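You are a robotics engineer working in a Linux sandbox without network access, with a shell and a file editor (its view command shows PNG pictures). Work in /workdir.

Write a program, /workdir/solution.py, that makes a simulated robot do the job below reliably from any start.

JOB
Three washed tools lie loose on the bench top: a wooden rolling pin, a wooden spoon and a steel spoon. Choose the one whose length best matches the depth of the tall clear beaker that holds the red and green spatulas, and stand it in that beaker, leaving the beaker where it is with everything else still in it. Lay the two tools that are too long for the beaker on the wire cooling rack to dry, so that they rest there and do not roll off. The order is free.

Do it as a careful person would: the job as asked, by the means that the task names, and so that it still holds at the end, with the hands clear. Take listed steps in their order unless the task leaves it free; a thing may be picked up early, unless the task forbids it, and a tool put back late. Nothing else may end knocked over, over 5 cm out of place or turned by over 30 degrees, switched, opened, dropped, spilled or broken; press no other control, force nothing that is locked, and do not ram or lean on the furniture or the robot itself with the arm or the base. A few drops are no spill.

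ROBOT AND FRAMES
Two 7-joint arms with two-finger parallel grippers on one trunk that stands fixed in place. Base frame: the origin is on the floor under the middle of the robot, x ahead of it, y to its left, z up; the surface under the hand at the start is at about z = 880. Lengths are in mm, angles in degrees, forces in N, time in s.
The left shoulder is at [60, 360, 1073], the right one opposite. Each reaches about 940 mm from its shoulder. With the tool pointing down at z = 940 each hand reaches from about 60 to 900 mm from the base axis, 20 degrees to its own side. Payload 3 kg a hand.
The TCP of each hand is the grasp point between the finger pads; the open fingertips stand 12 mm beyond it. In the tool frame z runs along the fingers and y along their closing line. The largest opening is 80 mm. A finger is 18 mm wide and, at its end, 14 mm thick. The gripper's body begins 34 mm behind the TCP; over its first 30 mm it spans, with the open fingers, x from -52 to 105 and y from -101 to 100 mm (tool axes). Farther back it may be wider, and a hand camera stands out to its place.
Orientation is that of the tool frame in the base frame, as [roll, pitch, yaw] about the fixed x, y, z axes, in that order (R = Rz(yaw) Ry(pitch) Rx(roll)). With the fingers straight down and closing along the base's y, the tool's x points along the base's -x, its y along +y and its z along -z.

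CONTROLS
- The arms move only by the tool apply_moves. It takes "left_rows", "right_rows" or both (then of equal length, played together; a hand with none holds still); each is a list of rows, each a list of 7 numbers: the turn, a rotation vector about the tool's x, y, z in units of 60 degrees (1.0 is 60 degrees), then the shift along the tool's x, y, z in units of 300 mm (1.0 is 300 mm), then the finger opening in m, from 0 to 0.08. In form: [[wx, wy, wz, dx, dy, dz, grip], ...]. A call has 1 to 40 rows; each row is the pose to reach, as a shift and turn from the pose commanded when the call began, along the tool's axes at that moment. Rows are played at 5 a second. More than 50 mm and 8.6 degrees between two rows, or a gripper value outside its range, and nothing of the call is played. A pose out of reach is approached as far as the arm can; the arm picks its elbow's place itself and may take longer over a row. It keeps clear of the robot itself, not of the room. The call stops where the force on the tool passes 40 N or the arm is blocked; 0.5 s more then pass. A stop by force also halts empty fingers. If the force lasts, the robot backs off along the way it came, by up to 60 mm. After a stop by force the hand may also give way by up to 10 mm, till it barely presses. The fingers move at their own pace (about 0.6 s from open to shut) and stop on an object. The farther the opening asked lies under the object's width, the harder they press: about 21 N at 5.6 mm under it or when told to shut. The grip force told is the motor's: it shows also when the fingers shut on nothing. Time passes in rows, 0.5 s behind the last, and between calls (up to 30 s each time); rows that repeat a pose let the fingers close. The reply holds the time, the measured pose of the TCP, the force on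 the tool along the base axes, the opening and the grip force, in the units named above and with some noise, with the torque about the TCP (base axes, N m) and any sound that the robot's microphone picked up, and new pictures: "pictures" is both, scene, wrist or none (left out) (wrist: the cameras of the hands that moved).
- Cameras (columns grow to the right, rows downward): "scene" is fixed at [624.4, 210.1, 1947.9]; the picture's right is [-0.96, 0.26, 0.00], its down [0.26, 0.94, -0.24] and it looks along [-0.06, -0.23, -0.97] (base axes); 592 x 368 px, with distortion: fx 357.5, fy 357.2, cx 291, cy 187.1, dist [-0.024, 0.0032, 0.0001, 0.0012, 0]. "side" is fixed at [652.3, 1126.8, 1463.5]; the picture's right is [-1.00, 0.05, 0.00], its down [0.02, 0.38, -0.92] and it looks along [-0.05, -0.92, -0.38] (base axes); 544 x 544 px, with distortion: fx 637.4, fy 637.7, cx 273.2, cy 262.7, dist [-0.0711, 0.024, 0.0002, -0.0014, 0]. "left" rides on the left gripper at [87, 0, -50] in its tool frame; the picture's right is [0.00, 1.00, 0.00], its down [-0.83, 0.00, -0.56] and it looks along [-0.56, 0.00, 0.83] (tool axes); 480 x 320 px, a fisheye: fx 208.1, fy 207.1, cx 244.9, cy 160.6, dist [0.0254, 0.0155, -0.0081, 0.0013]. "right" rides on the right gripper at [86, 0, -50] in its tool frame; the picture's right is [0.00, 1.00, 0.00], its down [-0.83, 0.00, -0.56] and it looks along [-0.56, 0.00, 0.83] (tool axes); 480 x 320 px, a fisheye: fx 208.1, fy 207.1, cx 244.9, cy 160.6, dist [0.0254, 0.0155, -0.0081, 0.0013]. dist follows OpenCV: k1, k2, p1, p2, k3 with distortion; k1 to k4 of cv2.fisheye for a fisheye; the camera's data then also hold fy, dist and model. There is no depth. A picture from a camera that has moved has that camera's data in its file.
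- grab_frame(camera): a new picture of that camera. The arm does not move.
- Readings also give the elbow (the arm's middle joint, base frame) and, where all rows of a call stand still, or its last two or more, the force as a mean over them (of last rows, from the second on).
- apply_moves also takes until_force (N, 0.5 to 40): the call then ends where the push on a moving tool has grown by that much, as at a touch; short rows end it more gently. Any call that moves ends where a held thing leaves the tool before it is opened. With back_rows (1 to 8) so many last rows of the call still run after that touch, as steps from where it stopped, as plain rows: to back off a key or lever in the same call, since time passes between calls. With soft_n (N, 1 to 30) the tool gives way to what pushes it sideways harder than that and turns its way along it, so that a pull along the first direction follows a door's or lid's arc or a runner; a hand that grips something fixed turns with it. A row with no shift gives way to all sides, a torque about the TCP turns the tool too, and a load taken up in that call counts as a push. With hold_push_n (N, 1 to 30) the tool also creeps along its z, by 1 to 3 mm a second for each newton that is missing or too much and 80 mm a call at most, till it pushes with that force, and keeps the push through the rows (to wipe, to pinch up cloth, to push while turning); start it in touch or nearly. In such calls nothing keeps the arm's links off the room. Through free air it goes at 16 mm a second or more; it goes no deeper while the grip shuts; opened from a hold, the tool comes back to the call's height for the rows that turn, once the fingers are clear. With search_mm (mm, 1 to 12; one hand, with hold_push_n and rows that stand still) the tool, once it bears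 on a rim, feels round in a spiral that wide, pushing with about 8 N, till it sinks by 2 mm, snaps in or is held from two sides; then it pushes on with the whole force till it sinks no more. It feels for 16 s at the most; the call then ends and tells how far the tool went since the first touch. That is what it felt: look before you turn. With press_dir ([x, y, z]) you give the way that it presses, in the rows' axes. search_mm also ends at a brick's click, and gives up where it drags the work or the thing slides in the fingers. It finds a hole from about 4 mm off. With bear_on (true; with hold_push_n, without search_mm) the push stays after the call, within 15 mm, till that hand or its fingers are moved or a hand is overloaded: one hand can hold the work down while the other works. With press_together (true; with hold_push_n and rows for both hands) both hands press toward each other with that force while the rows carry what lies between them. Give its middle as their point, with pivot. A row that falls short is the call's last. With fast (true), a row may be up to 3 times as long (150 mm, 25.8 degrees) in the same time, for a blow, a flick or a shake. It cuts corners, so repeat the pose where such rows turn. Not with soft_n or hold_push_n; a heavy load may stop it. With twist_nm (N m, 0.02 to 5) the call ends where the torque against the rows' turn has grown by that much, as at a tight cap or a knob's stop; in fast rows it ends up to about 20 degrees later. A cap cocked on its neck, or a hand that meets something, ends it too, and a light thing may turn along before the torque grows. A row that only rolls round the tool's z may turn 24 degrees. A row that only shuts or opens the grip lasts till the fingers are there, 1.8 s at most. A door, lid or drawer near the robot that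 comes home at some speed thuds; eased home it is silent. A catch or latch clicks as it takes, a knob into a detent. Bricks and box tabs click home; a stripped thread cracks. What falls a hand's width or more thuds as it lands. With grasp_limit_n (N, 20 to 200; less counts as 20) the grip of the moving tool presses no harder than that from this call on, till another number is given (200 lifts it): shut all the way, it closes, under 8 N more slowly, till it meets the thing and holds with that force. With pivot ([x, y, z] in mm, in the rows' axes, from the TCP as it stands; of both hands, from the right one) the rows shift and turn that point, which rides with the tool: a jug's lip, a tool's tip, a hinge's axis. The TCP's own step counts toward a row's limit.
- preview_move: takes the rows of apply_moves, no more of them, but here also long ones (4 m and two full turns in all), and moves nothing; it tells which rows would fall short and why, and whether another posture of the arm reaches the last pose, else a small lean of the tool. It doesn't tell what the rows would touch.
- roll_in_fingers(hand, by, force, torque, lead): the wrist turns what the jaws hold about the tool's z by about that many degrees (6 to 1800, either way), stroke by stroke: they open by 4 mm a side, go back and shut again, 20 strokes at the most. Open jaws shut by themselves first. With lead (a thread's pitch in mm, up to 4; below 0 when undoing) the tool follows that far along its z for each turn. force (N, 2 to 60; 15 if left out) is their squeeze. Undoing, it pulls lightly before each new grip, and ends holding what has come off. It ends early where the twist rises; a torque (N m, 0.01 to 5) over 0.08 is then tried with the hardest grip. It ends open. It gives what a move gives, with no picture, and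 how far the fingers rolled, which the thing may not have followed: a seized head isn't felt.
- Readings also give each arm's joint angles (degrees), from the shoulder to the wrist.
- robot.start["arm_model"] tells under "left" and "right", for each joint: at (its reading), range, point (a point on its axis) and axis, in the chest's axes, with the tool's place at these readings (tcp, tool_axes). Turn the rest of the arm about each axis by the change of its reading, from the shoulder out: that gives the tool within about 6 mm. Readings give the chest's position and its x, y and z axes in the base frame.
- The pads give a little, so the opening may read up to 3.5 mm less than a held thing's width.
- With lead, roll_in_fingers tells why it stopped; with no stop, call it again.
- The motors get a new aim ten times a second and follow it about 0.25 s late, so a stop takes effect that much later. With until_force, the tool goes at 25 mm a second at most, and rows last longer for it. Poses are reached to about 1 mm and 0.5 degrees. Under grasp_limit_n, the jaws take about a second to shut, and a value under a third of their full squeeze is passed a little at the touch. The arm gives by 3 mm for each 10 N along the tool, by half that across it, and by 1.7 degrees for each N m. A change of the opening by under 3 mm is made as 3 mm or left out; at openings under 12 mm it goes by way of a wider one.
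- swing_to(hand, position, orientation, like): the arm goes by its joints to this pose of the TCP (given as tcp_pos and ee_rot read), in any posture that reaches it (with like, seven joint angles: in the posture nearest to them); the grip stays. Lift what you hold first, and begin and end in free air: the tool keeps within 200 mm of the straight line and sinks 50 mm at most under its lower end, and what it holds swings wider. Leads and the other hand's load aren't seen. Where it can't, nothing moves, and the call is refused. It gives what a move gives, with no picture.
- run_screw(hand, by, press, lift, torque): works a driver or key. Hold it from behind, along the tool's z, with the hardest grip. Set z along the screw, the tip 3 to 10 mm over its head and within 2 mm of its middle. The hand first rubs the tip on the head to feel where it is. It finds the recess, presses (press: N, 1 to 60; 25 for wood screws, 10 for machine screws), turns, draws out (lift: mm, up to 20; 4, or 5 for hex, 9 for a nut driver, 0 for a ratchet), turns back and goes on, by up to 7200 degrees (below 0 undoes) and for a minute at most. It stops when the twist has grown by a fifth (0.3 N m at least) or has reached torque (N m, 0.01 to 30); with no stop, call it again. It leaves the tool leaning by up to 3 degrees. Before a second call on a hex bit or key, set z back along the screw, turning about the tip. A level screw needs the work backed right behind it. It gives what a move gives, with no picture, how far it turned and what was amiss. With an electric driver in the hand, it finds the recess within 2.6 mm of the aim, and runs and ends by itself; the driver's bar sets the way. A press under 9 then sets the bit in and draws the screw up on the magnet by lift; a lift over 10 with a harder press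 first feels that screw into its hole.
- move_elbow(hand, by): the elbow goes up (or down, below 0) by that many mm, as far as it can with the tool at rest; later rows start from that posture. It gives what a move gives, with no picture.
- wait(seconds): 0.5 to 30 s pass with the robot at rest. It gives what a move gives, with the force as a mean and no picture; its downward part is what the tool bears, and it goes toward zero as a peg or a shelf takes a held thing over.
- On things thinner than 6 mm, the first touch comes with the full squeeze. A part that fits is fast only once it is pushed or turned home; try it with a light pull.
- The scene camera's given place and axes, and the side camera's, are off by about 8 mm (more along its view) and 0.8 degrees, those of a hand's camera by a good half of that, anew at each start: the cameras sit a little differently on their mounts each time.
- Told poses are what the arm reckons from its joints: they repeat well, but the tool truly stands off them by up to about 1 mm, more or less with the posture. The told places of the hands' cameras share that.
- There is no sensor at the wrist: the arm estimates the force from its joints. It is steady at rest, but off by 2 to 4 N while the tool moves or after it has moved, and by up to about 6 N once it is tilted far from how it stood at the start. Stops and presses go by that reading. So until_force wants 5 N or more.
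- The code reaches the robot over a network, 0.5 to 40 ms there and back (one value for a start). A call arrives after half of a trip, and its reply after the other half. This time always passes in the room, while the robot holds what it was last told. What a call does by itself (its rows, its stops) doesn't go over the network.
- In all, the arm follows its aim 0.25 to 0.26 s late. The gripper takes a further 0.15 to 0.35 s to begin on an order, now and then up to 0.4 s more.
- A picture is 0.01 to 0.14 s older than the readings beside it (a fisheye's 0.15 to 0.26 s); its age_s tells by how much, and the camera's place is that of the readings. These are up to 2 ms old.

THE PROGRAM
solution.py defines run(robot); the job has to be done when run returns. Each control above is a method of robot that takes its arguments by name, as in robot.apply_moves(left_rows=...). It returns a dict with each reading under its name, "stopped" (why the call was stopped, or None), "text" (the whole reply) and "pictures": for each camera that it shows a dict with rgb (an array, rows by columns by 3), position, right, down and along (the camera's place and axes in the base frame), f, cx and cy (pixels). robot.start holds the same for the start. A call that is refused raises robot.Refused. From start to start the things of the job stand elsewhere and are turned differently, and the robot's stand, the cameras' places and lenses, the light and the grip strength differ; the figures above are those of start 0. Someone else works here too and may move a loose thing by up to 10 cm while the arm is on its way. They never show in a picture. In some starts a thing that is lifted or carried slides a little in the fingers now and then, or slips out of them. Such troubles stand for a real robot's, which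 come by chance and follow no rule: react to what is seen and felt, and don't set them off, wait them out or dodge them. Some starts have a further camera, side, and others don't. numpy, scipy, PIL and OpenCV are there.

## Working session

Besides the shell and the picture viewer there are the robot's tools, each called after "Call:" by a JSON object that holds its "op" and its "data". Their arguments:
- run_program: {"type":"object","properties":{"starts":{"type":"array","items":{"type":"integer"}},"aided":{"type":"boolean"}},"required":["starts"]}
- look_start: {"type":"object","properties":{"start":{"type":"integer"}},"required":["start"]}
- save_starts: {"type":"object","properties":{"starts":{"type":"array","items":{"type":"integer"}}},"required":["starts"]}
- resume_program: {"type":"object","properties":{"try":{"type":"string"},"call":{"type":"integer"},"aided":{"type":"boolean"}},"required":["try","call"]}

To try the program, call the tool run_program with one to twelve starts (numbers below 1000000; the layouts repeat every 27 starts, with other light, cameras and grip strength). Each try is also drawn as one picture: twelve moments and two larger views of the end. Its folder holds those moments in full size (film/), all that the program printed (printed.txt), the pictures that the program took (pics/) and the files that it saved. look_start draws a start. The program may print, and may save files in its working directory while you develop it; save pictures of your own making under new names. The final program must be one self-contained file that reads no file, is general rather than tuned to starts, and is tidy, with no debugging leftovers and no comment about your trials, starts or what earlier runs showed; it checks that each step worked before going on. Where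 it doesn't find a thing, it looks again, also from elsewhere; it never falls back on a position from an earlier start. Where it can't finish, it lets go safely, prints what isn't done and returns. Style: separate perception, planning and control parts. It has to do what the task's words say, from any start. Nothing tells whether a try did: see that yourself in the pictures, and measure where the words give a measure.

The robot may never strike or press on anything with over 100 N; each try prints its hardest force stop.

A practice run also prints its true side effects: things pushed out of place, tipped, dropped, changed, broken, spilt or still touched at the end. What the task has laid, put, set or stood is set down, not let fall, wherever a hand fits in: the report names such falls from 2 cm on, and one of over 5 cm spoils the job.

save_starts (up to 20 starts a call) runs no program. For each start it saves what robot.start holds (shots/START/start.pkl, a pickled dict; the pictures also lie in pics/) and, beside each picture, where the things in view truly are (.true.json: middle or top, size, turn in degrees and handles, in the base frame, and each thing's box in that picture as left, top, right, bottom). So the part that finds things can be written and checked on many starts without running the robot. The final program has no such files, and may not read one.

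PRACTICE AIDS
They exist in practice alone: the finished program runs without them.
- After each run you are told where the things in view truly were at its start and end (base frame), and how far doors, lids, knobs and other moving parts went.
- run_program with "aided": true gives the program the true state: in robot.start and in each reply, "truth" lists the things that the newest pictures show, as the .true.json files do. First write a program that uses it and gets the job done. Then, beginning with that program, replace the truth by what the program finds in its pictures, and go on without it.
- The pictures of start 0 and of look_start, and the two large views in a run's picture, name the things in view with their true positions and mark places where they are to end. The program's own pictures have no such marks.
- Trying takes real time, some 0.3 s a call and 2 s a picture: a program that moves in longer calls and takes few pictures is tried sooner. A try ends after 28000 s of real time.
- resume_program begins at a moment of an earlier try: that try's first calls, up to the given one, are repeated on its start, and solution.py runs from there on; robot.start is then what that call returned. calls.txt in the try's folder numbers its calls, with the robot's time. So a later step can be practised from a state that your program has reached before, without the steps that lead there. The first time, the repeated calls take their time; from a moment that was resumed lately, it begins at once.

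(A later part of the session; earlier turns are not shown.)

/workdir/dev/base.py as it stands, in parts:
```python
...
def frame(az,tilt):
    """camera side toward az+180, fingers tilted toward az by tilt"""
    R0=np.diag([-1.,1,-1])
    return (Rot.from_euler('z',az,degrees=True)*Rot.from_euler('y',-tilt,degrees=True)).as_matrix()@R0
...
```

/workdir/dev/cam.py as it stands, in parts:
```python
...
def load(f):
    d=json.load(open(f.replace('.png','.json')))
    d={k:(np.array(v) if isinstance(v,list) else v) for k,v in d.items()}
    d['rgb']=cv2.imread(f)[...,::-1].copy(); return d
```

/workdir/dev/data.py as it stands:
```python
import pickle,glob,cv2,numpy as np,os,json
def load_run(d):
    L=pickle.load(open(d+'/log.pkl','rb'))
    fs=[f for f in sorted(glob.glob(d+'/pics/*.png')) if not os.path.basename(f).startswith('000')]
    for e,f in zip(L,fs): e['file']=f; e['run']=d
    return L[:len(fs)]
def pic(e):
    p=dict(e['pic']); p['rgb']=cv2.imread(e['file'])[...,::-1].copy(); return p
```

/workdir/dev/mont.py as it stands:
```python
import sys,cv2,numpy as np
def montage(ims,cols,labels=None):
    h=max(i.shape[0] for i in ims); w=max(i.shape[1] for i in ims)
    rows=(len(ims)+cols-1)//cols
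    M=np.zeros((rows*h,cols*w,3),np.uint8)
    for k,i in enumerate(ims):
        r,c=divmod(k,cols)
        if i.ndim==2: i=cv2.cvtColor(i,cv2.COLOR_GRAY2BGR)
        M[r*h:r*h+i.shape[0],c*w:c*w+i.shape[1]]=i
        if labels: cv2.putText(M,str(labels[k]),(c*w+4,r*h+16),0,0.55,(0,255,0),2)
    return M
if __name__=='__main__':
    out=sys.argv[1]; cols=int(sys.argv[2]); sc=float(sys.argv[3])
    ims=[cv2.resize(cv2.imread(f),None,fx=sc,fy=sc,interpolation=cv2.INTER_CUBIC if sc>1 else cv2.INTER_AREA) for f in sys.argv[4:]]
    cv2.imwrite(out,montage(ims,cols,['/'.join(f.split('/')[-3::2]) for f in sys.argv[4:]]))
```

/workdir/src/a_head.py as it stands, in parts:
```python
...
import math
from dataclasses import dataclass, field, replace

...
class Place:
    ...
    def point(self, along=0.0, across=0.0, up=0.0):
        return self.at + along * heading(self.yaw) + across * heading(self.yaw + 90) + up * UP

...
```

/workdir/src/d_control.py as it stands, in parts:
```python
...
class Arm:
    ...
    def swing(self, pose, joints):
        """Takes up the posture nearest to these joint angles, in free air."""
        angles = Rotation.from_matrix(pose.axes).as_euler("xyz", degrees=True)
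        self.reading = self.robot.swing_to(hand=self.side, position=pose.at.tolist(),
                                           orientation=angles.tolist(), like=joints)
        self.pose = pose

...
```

View /tmp/m.png

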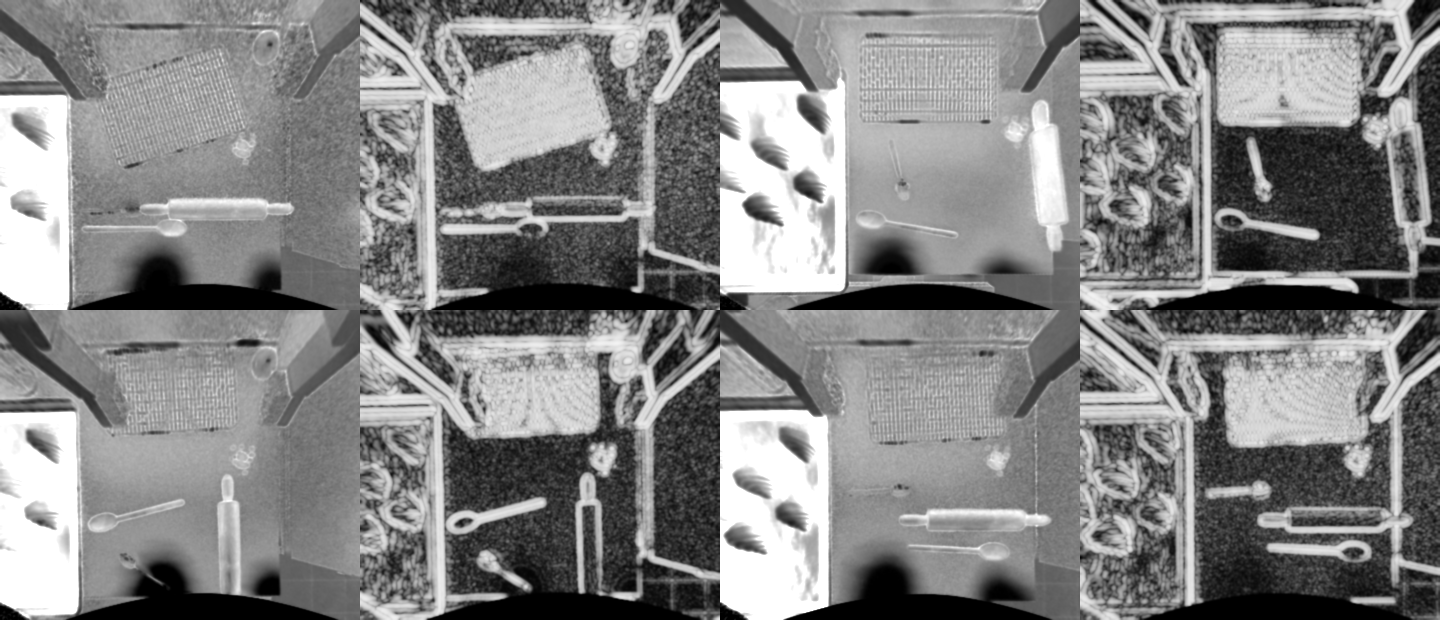

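```bash
cd /workdir; cat > src/b1_view.py <<'E'


# --------------------------------------------------------------------------------------------
# Perception
# --------------------------------------------------------------------------------------------

# The light side face of a finger, as (x, distance out from the pad, z) in the tool frame.
FINGER_FACE = np.array([(10.2, 17.7, -20.8), (9.0, 9.7, -3.0), (9.0, 9.7, 12.0), (9.0, 14.0, 12.0),
                        (9.6, 14.8, -3.6), (11.0, 24.6, -20.7), (10.7, 25.0, -31.0)])


def blur(image, sigma):
    return cv2.GaussianBlur(image, (0, 0), sigma)


def ramp(values, low, high):
    return np.clip((values - low) / (high - low), 0.0, 1.0)


def best_fit(score, guess, spread, samples=300, rounds=7):
    """Maximises score, which rates many rows of parameters at once, by a narrowing search."""
    random = np.random.default_rng(0)
    best, spread = np.array(guess, dtype=float), np.array(spread, dtype=float)
    for _ in range(rounds):
        trials = best + spread * random.uniform(-1, 1, (samples, len(best)))
        trials[0] = best
        rates = score(trials)
        best, spread = trials[np.argmax(rates)], 0.55 * spread
    return best, float(rates.max())


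class View:
    """A picture with its camera's model and the maps that the finders read."""

    def __init__(self, picture, hand=None):
        """hand is (TCP, tool axes, opening) for a camera that rides on a gripper."""
        self.rgb = picture["rgb"].astype(np.float32)
        self.position = np.array(picture["position"], dtype=float)
        self.axes = np.array([picture["right"], picture["down"], picture["along"]], dtype=float)
        self.focal = np.array([picture["f"], picture.get("fy", picture["f"])])
        self.centre = np.array([picture["cx"], picture["cy"]])
        self.dist = np.append(picture.get("dist", ()), np.zeros(5))
        self.fisheye = picture.get("model") == "fisheye"
        self.hand = hand

    def project(self, points):
        """Pixels of points of the base frame; far outside the picture for points behind it."""
        local = ((np.asarray(points) - self.position) @ self.axes.T).astype(np.float32)
        x, y, z = local[..., 0], local[..., 1], local[..., 2]
        k = self.dist.astype(np.float32)
        if self.fisheye:
            radius = np.hypot(x, y) + 1e-6
            angle = np.arctan2(radius, z)
            a2 = angle * angle
            scale = angle * (1 + a2 * (k[0] + a2 * (k[1] + a2 * (k[2] + a2 * k[3])))) / radius
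            u, v, seen = x * scale, y * scale, angle < 1.08
        else:
            x, y = x / np.maximum(z, 1.0), y / np.maximum(z, 1.0)
            r2 = x * x + y * y
            scale = 1 + r2 * (k[0] + r2 * (k[1] + r2 * k[4]))
            u = x * scale + 2 * k[2] * x * y + k[3] * (r2 + 2 * x * x)
            v = y * scale + k[2] * (r2 + 2 * y * y) + 2 * k[3] * x * y
            seen = (z > 1.0) & (r2 < 2.0)
        pixels = np.stack([u, v], axis=-1) * self.focal + self.centre
        return np.where(seen[..., None], pixels, -1e3).astype(np.float32)

    @staticmethod
    def read(image, pixels):
        """The image's values at an array of pixels; zero outside it."""
        flat = pixels.reshape(-1, pixels.shape[-2], 2)
        values = cv2.remap(image, flat, None, cv2.INTER_LINEAR)
        return values.reshape(pixels.shape[:-1] + image.shape[2:])

    def sample(self, image, points):
        return self.read(image, self.project(points))

    @cached_property
    def room(self):
        """1 where the picture shows the room, 0 on its border and on the camera's own gripper."""
        mask = np.zeros(self.rgb.shape[:2], np.uint8)
        mask[3:-3, 3:-3] = 1
        if self.hand:
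            at, axes, opening = self.hand
            parts = [[(x, side * (opening / 2 + y), z) for x in (-11, 12)
                      for y, z in ((-1, 14), (16, 14), (-1, -5), (27, -20), (27, -34), (8, -34))]
                     for side in (-1, 1)]
            parts += [[(x, y + dy, -32) for x in (-30, 34) for dy in (0, 10)]
                      for y in range(-100, 100, 10)]
            for part in parts:
                pixels = self.project(np.array(part) @ axes.T + at)
                pixels = pixels[pixels[:, 0] > -500]
                if len(pixels) > 2:
                    cv2.fillConvexPoly(mask, cv2.convexHull(pixels.round().astype(np.int32)), 0)
            mask[-24:] = 0
        return mask.astype(np.float32)

    @cached_property
    def light(self):
        """Brightness on a logarithmic scale, so that edges count alike in shade and in glare."""
        return np.log(self.rgb[..., :2].mean(axis=-1) + 25.0)

    @cached_property
    def redness(self):
        red, green = blur(self.rgb[..., 0], 0.7), blur(self.rgb[..., 1], 0.7)
        return (red - green) / (red + green + 40.0)

    @cached_property
    def warmth(self):
        """How much more orange than the steel bench, which has the colour of the light."""
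        red, green = self.rgb[..., 0], self.rgb[..., 1]
        return (red - green) / (0.5 * (red + green) + 130.0)

    @cached_property
    def ridges(self):
        return blur(self.light, 0.8) - blur(self.light, 1.8)

    @cached_property
    def grain(self):
        """The strength of the ridges on smooth surfaces."""
        energy = blur(np.abs(self.ridges), 3.0)
        return max(float(np.percentile(energy[blur(self.room, 4.0) > 0.99], 25)), 0.002)

    @cached_property
    def busy(self):
        """0 on smooth surfaces, 1 on fine detail."""
        return ramp(blur(np.abs(self.ridges), 1.0), 1.3 * self.grain, 1.3 * self.grain + 0.022)

    def _slopes(self, image, sigma, floor):
        smooth = blur(image, sigma)
        slope = np.dstack([cv2.Sobel(smooth, -1, 1, 0), cv2.Sobel(smooth, -1, 0, 1)]) / 8
        return slope / (np.linalg.norm(slope, axis=-1, keepdims=True) + floor / sigma)

    @cached_property
    def edges(self):
        """Gradients of light and of warmth, each at most 1 long, at a coarse and a fine scale."""
        return {sigma: np.dstack([self._slopes(self.light, sigma, 0.012 + self.grain),
                                  self._slopes(self.warmth, sigma, 0.008)])
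                for sigma in (2.0, 0.9)}

    def crossings(self, points, tangents, sigma):
        """How well the picture's edges follow a curve, point by point.

        Returns the fit of edges of any kind, the rise of light and of warmth toward the curve's
        left as seen from the camera, and whether each point is in view.
        """
        pixels = self.project(points)
        along = self.project(points + 0.5 * tangents) - pixels
        along /= np.linalg.norm(along, axis=-1, keepdims=True) + 1e-9
        tx, ty = along[..., 0], along[..., 1]
        slope = self.read(self.edges[sigma], pixels)
        light = slope[..., 0] * ty - slope[..., 1] * tx
        warmth = slope[..., 2] * ty - slope[..., 3] * tx
        fit = np.abs(light) - np.abs(slope[..., 0] * tx + slope[..., 1] * ty)
        return fit, light, warmth, self.read(self.room, pixels)


def along_polyline(corners, step):
    """Evenly spaced points on a polyline, with its unit tangents there."""
    corners = np.asarray(corners, dtype=float)
    sides = np.diff(corners, axis=0)
    lengths = np.linalg.norm(sides, axis=1)
    ends = np.cumsum(lengths)
    run = np.arange(step / 2, ends[-1], step)
    index = np.searchsorted(ends, run)
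    tangents = sides[index] / lengths[index, None]
    return corners[index + 1] - (ends[index] - run)[:, None] * tangents, tangents


def mount_error(views):
    """How far a hand's camera sits from its told place, in tool axes, judged by the fingers."""
    points, tangents = along_polyline(FINGER_FACE, 1.5)

    def score(shifts, sigma):
        total = 0.0
        for view, side in itertools.product(views, (-1, 1)):
            at, axes, opening = view.hand
            face = (points + (0, opening / 2, 0)) * (1, side, 1) - shifts[:, None]
            fit, light, _, _ = view.crossings(face @ axes.T + at,
                                              (tangents * (1, side, 1)) @ axes.T, sigma)
            total += (fit + side * light).mean(axis=1)
        return total / (2 * len(views))

    shift, _ = best_fit(lambda s: score(s, 2.0), np.zeros(3), (11, 9, 11), 900, 3)
    shift, rate = best_fit(lambda s: score(s, 0.9), shift, (3, 2, 3), 200, 5)
    return shift, rate
E
sed -i 's/^from dataclasses import dataclass, field, replace/from dataclasses import dataclass, field, replace\nfrom functools import cached_property/' src/a_head.py
cat > dev/lib.py <<'E'
import glob as _g,sys as _s,pickle,time
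_s.path.insert(0,'/workdir/dev')
for _f in sorted(_g.glob('/workdir/src/[abc]*.py')): exec(compile(open(_f).read(),_f,'exec'))
from data import load_run,pic
from mont import montage
def start_view(st,side):
    R=Rotation.from_euler('xyz',st[side+'_ee_rot'],degrees=True).as_matrix()
    return View(st['pictures'][side],(np.array(st[side+'_tcp_pos']),R,st[side+'_width']))
def raw_view(e): return View(pic(e),(e['at'],e['axes'],e['width']) if e['at'] is not None else None)
E
cat > /tmp/t.py <<'E'
exec(open('/workdir/dev/lib.py').read())
V=[];S=[]
for s in range(27):
    st=pickle.load(open(f'/workdir/shots/{s}/start.pkl','rb'))
    for side in('left','right'):
        v=start_view(st,side); t=time.time(); sh,r=mount_error([v]); V.append(v); S.append([*sh,r])
S=np.array(S); print(time.time()-t); print(S.mean(0),S.std(0),S.min(0),S.max(0)); print(np.round(np.sort(S[:,3]),2))
pickle.dump(S,open('/tmp/S.pkl','wb'))
ims=[]
for i in list(np.argsort(S[:,3])[:6])+[0,1,2]:
    v=V[i]; im=cv2.resize(v.rgb[190:310,60:430,::-1].astype(np.uint8),None,fx=1.4,fy=1.4,interpolation=cv2.INTER_CUBIC)
    at,ax,w=v.hand
    for side in(-1,1):
        P=((along_polyline(FINGER_FACE,1.5)[0]+(0,w/2,0))*(1,side,1)-S[i,:3])@ax.T+at
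        for u in (v.project(P)-(60,190)+.5)*1.4-.5: im[int(round(u[1]))%im.shape[0],int(round(u[0]))]=(255,0,255)
    ims.append(im)
cv2.imwrite('/tmp/m.png',montage(ims,3))
E
python3 /tmp/t.py
```

```text
0.1842947006225586
[0.72050051 3.27943316 0.91670742 0.58183723] [6.93319627 5.34651219 5.44435476 0.0671212 ] [-10.42497465  -8.83518683 -13.96723572   0.42083359] [18.92561275 14.49101386  9.89817624  0.68812168]
[0.42 0.43 0.45 0.46 0.47 0.48 0.48 0.51 0.52 0.52 0.52 0.53 0.53 0.54
 0.54 0.55 0.56 0.56 0.56 0.57 0.57 0.58 0.58 0.58 0.58 0.59 0.59 0.59
 0.59 0.59 0.6  0.61 0.61 0.61 0.61 0.61 0.62 0.62 0.62 0.62 0.63 0.64
 0.64 0.64 0.65 0.65 0.65 0.67 0.67 0.67 0.68 0.68 0.69 0.69]
```

View /tmp/m.png

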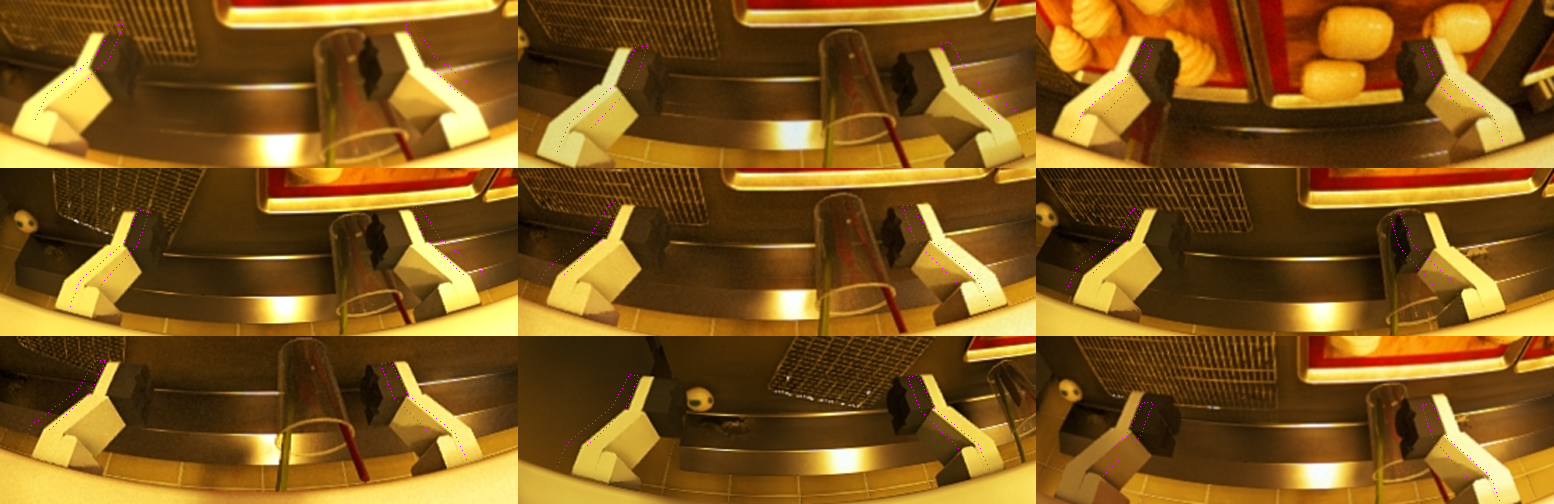

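```bash
cd /workdir && ls -la . src dev runs && cat src/a_head.py && cat src/b1_view.py
```

```text
.:
total 36
drwxr-xr-x  8 agent agent 4096 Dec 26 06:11 .
drwxr-xr-x 22 root  root  4096 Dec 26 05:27 ..
drwxr-xr-x  2 agent agent 4096 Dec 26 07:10 dev
drwxr-xr-x  2 agent agent 4096 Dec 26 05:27 pics
drwxr-xr-x 21 agent agent 4096 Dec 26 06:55 runs
drwxr-xr-x 29 agent agent 4096 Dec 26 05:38 shots
-rw-r--r--  1 agent agent  211 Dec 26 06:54 solution.py
drwxr-xr-x  2 agent agent 4096 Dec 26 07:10 src
drwxr-xr-x  3 agent agent 4096 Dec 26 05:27 start0
-rw-r--r--  1 agent agent    0 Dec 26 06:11 trace.txt

dev:
total 80
drwxr-xr-x 2 agent agent 4096 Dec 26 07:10 .
drwxr-xr-x 8 agent agent 4096 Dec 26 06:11 ..
-rw-r--r-- 1 agent agent 2169 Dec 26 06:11 aid.py
-rw-r--r-- 1 agent agent 2186 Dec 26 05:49 base.py
-rw-r--r-- 1 agent agent  163 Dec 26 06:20 build.sh
-rw-r--r-- 1 agent agent 1552 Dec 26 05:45 cam.py
-rw-r--r-- 1 agent agent  368 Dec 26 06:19 data.py
-rw-r--r-- 1 agent agent 1427 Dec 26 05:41 ex1.py
-rw-r--r-- 1 agent agent 1036 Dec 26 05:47 ex2.py
-rw-r--r-- 1 agent agent  782 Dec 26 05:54 ex3.py
-rw-r--r-- 1 agent agent 1179 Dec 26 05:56 ex4.py
-rw-r--r-- 1 agent agent 1232 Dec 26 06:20 fing.py
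-rw-r--r-- 1 agent agent  513 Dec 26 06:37 inhand.py
-rw-r--r-- 1 agent agent 1862 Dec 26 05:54 kin.py
-rw-r--r-- 1 agent agent  697 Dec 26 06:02 lay.py
-rw-r--r-- 1 agent agent  515 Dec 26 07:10 lib.py
-rw-r--r-- 1 agent agent  786 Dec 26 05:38 mont.py
-rw-r--r-- 1 agent agent 1033 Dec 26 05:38 summ.py
-rw-r--r-- 1 agent agent  211 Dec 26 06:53 tr.sh
-rw-r--r-- 1 agent agent  672 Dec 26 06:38 trace.py

runs:
total 84
drwxr-xr-x 21 agent agent 4096 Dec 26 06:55 .
drwxr-xr-x  8 agent agent 4096 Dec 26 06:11 ..
drwxr-xr-x  4 agent agent 4096 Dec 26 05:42 003_start0
drwxr-xr-x  4 agent agent 4096 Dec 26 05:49 004_start0
drwxr-xr-x  4 agent agent 4096 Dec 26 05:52 005_start0
drwxr-xr-x  4 agent agent 4096 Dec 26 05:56 006_start0
drwxr-xr-x  4 agent agent 4096 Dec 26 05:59 007_start0
drwxr-xr-x  4 agent agent 4096 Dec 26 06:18 008_start0
drwxr-xr-x  4 agent agent 4096 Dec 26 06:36 009_start1
drwxr-xr-x  4 agent agent 4096 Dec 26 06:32 009_start2
drwxr-xr-x  4 agent agent 4096 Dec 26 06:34 009_start5
drwxr-xr-x  4 agent agent 4096 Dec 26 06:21 009_start9
drwxr-xr-x  4 agent agent 4096 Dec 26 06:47 010_start1
drwxr-xr-x  4 agent agent 4096 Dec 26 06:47 010_start14
drwxr-xr-x  4 agent agent 4096 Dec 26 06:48 010_start19
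drwxr-xr-x  4 agent agent 4096 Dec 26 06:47 010_start2
drwxr-xr-x  4 agent agent 4096 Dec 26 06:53 010_start20
drwxr-xr-x  4 agent agent 4096 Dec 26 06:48 010_start26
drwxr-xr-x  4 agent agent 4096 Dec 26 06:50 010_start3
drwxr-xr-x  4 agent agent 4096 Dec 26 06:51 010_start9
drwxr-xr-x  4 agent agent 4096 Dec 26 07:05 011_start9

src:
total 56
drwxr-xr-x 2 agent agent  4096 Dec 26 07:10 .
drwxr-xr-x 8 agent agent  4096 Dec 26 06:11 ..
-rw-r--r-- 1 agent agent  5786 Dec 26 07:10 a_head.py
-rw-r--r-- 1 agent agent  8359 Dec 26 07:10 b1_view.py
-rw-r--r-- 1 agent agent 10233 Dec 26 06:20 c_plan.py
-rw-r--r-- 1 agent agent 13999 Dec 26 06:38 d_control.py
"""Stand the washed tool that fits in the tall beaker and lay the two longer ones on the rack.

Lengths are in mm and angles in degrees, in the robot's base frame. The file has four parts:
geometry, perception, planning and control.
"""
import itertools
import math
from dataclasses import dataclass, field, replace
from functools import cached_property

import cv2
import numpy as np
from scipy.spatial.transform import Rotation

# --------------------------------------------------------------------------------------------
# Geometry
# --------------------------------------------------------------------------------------------

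UP = np.array([0.0, 0.0, 1.0])
BENCH_Z = 880.0
RACK_HEIGHT = 18.0
RACK_SIZE = (400.0, 260.0)
FINGERTIP = 12.0
RIGHT_SHOULDER = np.array([60.0, -360.0, 1073.0])


def heading(angle):
    """The level unit vector at this angle from the base's x."""
    return np.array([math.cos(math.radians(angle)), math.sin(math.radians(angle)), 0.0])


def bearing(vector):
    return math.degrees(math.atan2(vector[1], vector[0]))


def wrap(angle, period=360.0):
    return (angle + period / 2) % period - period / 2


def level_distance(a, b):
    return math.hypot(a[0] - b[0], a[1] - b[1])


def at_height(point, z):
    return np.array([point[0], point[1], z], dtype=float)


@dataclass(frozen=True, eq=False)
class Pose:
    """A hand's pose. With no tilt and roll the fingers point down and the camera looks toward az.

    tilt leans the fingers toward az and roll toward az + 90. az is not wrapped, so that it also
    tells which way round the wrist has turned.
    """
    at: np.ndarray
    az: float
    tilt: float = 0.0
    roll: float = 0.0

    @property
    def axes(self):
        turn = Rotation.from_euler("ZYX", [self.az, -self.tilt, self.roll], degrees=True)
        return turn.as_matrix() @ np.diag([-1.0, 1.0, -1.0])

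    def moved(self, shift):
        return replace(self, at=self.at + shift)

    def backed(self, distance):
        return self.moved(-distance * self.axes[:, 2])

    def raised_to(self, z):
        return replace(self, at=at_height(self.at, z))

    def toward(self, other, share):
        return Pose(self.at + share * (other.at - self.at),
                    self.az + share * (other.az - self.az),
                    self.tilt + share * (other.tilt - self.tilt),
                    self.roll + share * (other.roll - self.roll))


@dataclass(frozen=True, eq=False)
class Place:
    """Where a thing lies: the point under its middle, on what bears it, and its long axis."""
    at: np.ndarray
    yaw: float
    score: float = 0.0

    def point(self, along=0.0, across=0.0, up=0.0):
        return self.at + along * heading(self.yaw) + across * heading(self.yaw + 90) + up * UP

    def local(self, points):
        """Points of the base frame as (along, across, up)."""
        axes = np.array([heading(self.yaw), heading(self.yaw + 90), UP])
        return (np.asarray(points) - self.at) @ axes.T

    def world(self, points):
        axes = np.array([heading(self.yaw), heading(self.yaw + 90), UP])
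        return np.asarray(points) @ axes + self.at


@dataclass(frozen=True, eq=False)
class Tool:
    """A washed tool. Its profile has rows of (place along it, half width, height of that edge)."""
    name: str
    profile: tuple
    wooden: bool
    top: float
    grip_places: tuple
    grip_height: float
    grip_widths: tuple
    opening: float

    @property
    def length(self):
        return self.profile[-1][0] - self.profile[0][0]


ROLLING_PIN = Tool(
    "rolling pin",
    ((-210, 7, 27.5), (-202, 11, 27.5), (-165, 12, 27.5), (-133, 10, 27.5), (-130, 26, 27.5),
     (-120, 27.5, 27.5), (120, 27.5, 27.5), (130, 26, 27.5), (133, 10, 27.5), (165, 12, 27.5),
     (202, 11, 27.5), (210, 7, 27.5)),
    wooden=True, top=55.0, grip_places=(0.0,), grip_height=30.0, grip_widths=(49.0, 60.0),
    opening=80.0)
WOODEN_SPOON = Tool(
    "wooden spoon",
    ((-149.5, 3, 6.5), (-145, 6.5, 6.5), (70, 6, 7), (80, 9, 9), (90, 18, 11), (102, 23, 12),
     (114, 24, 12), (128, 21.5, 12), (140, 15, 12), (149.5, 4, 12)),
    wooden=True, top=16.0, grip_places=(15.0, -15.0, 45.0, -45.0), grip_height=0.0,
    grip_widths=(7.0, 17.0), opening=40.0)
STEEL_SPOON = Tool(
    "steel spoon",
    ((-94.5, 3, 4), (-90, 6, 3.5), (-70, 6, 3), (-50, 5.3, 5), (-30, 4.5, 8), (5, 3.2, 13),
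     (29, 3.2, 15), (33, 6, 14), (39, 13, 13), (48, 17.5, 13), (60, 19.5, 13), (74, 17.5, 14),
     (85, 12.5, 15), (92, 6.5, 16), (94.5, 2, 16)),
    wooden=False, top=18.0, grip_places=(5.5,), grip_height=0.0, grip_widths=(1.5, 12.0),
    opening=34.0)
TOOLS = (STEEL_SPOON, WOODEN_SPOON, ROLLING_PIN)


@dataclass(frozen=True, eq=False)
class Beaker:
    """rim is the middle of its mouth; az runs away from the robot, between the two spatulas."""
    rim: np.ndarray
    radius: float
    az: float
    handle_tips: tuple

    @property
    def floor_z(self):
        return BENCH_Z + 4.0

    @property
    def depth(self):
        return self.rim[2] - self.floor_z


@dataclass(frozen=True, eq=False)
class Block:
    """An upright box that the hands have to keep out of."""
    place: Place
    length: float
    width: float
    top: float

    def distance(self, points):
        local = self.place.local(points)
        beside = np.abs(local[..., :2]) - (self.length / 2, self.width / 2)
        above = np.asarray(points)[..., 2] - self.top
        return np.maximum(beside.max(axis=-1), above)


@dataclass
class Scene:
    """What is known of the bench."""
    tools: dict = field(default_factory=dict)
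    rack: Place = None
    trays: list = field(default_factory=list)
    beaker: Beaker = None


class Setback(Exception):
    """A step did not work; the job looks round again and goes on from what it sees."""


# --------------------------------------------------------------------------------------------
# Perception
# --------------------------------------------------------------------------------------------

# The light side face of a finger, as (x, distance out from the pad, z) in the tool frame.
FINGER_FACE = np.array([(10.2, 17.7, -20.8), (9.0, 9.7, -3.0), (9.0, 9.7, 12.0), (9.0, 14.0, 12.0),
                        (9.6, 14.8, -3.6), (11.0, 24.6, -20.7), (10.7, 25.0, -31.0)])


def blur(image, sigma):
    return cv2.GaussianBlur(image, (0, 0), sigma)


def ramp(values, low, high):
    return np.clip((values - low) / (high - low), 0.0, 1.0)


def best_fit(score, guess, spread, samples=300, rounds=7):
    """Maximises score, which rates many rows of parameters at once, by a narrowing search."""
    random = np.random.default_rng(0)
    best, spread = np.array(guess, dtype=float), np.array(spread, dtype=float)
    for _ in range(rounds):
        trials = best + spread * random.uniform(-1, 1, (samples, len(best)))
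        trials[0] = best
        rates = score(trials)
        best, spread = trials[np.argmax(rates)], 0.55 * spread
    return best, float(rates.max())


class View:
    """A picture with its camera's model and the maps that the finders read."""

    def __init__(self, picture, hand=None):
        """hand is (TCP, tool axes, opening) for a camera that rides on a gripper."""
        self.rgb = picture["rgb"].astype(np.float32)
        self.position = np.array(picture["position"], dtype=float)
        self.axes = np.array([picture["right"], picture["down"], picture["along"]], dtype=float)
        self.focal = np.array([picture["f"], picture.get("fy", picture["f"])])
        self.centre = np.array([picture["cx"], picture["cy"]])
        self.dist = np.append(picture.get("dist", ()), np.zeros(5))
        self.fisheye = picture.get("model") == "fisheye"
        self.hand = hand

    def project(self, points):
        """Pixels of points of the base frame; far outside the picture for points behind it."""
        local = ((np.asarray(points) - self.position) @ self.axes.T).astype(np.float32)
        x, y, z = local[..., 0], local[..., 1], local[..., 2]
        k = self.dist.astype(np.float32)
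        if self.fisheye:
            radius = np.hypot(x, y) + 1e-6
            angle = np.arctan2(radius, z)
            a2 = angle * angle
            scale = angle * (1 + a2 * (k[0] + a2 * (k[1] + a2 * (k[2] + a2 * k[3])))) / radius
            u, v, seen = x * scale, y * scale, angle < 1.08
        else:
            x, y = x / np.maximum(z, 1.0), y / np.maximum(z, 1.0)
            r2 = x * x + y * y
            scale = 1 + r2 * (k[0] + r2 * (k[1] + r2 * k[4]))
            u = x * scale + 2 * k[2] * x * y + k[3] * (r2 + 2 * x * x)
            v = y * scale + k[2] * (r2 + 2 * y * y) + 2 * k[3] * x * y
            seen = (z > 1.0) & (r2 < 2.0)
        pixels = np.stack([u, v], axis=-1) * self.focal + self.centre
        return np.where(seen[..., None], pixels, -1e3).astype(np.float32)

    @staticmethod
    def read(image, pixels):
        """The image's values at an array of pixels; zero outside it."""
        flat = pixels.reshape(-1, pixels.shape[-2], 2)
        values = cv2.remap(image, flat, None, cv2.INTER_LINEAR)
        return values.reshape(pixels.shape[:-1] + image.shape[2:])

    def sample(self, image, points):
        return self.read(image, self.project(points))

    @cached_property
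    def room(self):
        """1 where the picture shows the room, 0 on its border and on the camera's own gripper."""
        mask = np.zeros(self.rgb.shape[:2], np.uint8)
        mask[3:-3, 3:-3] = 1
        if self.hand:
            at, axes, opening = self.hand
            parts = [[(x, side * (opening / 2 + y), z) for x in (-11, 12)
                      for y, z in ((-1, 14), (16, 14), (-1, -5), (27, -20), (27, -34), (8, -34))]
                     for side in (-1, 1)]
            parts += [[(x, y + dy, -32) for x in (-30, 34) for dy in (0, 10)]
                      for y in range(-100, 100, 10)]
            for part in parts:
                pixels = self.project(np.array(part) @ axes.T + at)
                pixels = pixels[pixels[:, 0] > -500]
                if len(pixels) > 2:
                    cv2.fillConvexPoly(mask, cv2.convexHull(pixels.round().astype(np.int32)), 0)
            mask[-24:] = 0
        return mask.astype(np.float32)

    @cached_property
    def light(self):
        """Brightness on a logarithmic scale, so that edges count alike in shade and in glare."""
        return np.log(self.rgb[..., :2].mean(axis=-1) + 25.0)

    @cached_property
    def redness(self):
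        red, green = blur(self.rgb[..., 0], 0.7), blur(self.rgb[..., 1], 0.7)
        return (red - green) / (red + green + 40.0)

    @cached_property
    def warmth(self):
        """How much more orange than the steel bench, which has the colour of the light."""
        red, green = self.rgb[..., 0], self.rgb[..., 1]
        return (red - green) / (0.5 * (red + green) + 130.0)

    @cached_property
    def ridges(self):
        return blur(self.light, 0.8) - blur(self.light, 1.8)

    @cached_property
    def grain(self):
        """The strength of the ridges on smooth surfaces."""
        energy = blur(np.abs(self.ridges), 3.0)
        return max(float(np.percentile(energy[blur(self.room, 4.0) > 0.99], 25)), 0.002)

    @cached_property
    def busy(self):
        """0 on smooth surfaces, 1 on fine detail."""
        return ramp(blur(np.abs(self.ridges), 1.0), 1.3 * self.grain, 1.3 * self.grain + 0.022)

    def _slopes(self, image, sigma, floor):
        smooth = blur(image, sigma)
        slope = np.dstack([cv2.Sobel(smooth, -1, 1, 0), cv2.Sobel(smooth, -1, 0, 1)]) / 8
        return slope / (np.linalg.norm(slope, axis=-1, keepdims=True) + floor / sigma)

    @cached_property
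    def edges(self):
        """Gradients of light and of warmth, each at most 1 long, at a coarse and a fine scale."""
        return {sigma: np.dstack([self._slopes(self.light, sigma, 0.012 + self.grain),
                                  self._slopes(self.warmth, sigma, 0.008)])
                for sigma in (2.0, 0.9)}

    def crossings(self, points, tangents, sigma):
        """How well the picture's edges follow a curve, point by point.

        Returns the fit of edges of any kind, the rise of light and of warmth toward the curve's
        left as seen from the camera, and whether each point is in view.
        """
        pixels = self.project(points)
        along = self.project(points + 0.5 * tangents) - pixels
        along /= np.linalg.norm(along, axis=-1, keepdims=True) + 1e-9
        tx, ty = along[..., 0], along[..., 1]
        slope = self.read(self.edges[sigma], pixels)
        light = slope[..., 0] * ty - slope[..., 1] * tx
        warmth = slope[..., 2] * ty - slope[..., 3] * tx
        fit = np.abs(light) - np.abs(slope[..., 0] * tx + slope[..., 1] * ty)
        return fit, light, warmth, self.read(self.room, pixels)


def along_polyline(corners, step):
    """Evenly spaced points on a polyline, with its unit tangents there."""
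    corners = np.asarray(corners, dtype=float)
    sides = np.diff(corners, axis=0)
    lengths = np.linalg.norm(sides, axis=1)
    ends = np.cumsum(lengths)
    run = np.arange(step / 2, ends[-1], step)
    index = np.searchsorted(ends, run)
    tangents = sides[index] / lengths[index, None]
    return corners[index + 1] - (ends[index] - run)[:, None] * tangents, tangents


def mount_error(views):
    """How far a hand's camera sits from its told place, in tool axes, judged by the fingers."""
    points, tangents = along_polyline(FINGER_FACE, 1.5)

    def score(shifts, sigma):
        total = 0.0
        for view, side in itertools.product(views, (-1, 1)):
            at, axes, opening = view.hand
            face = (points + (0, opening / 2, 0)) * (1, side, 1) - shifts[:, None]
            fit, light, _, _ = view.crossings(face @ axes.T + at,
                                              (tangents * (1, side, 1)) @ axes.T, sigma)
            total += (fit + side * light).mean(axis=1)
        return total / (2 * len(views))

    shift, _ = best_fit(lambda s: score(s, 2.0), np.zeros(3), (11, 9, 11), 900, 3)
    shift, rate = best_fit(lambda s: score(s, 0.9), shift, (3, 2, 3), 200, 5)
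    return shift, rate
```

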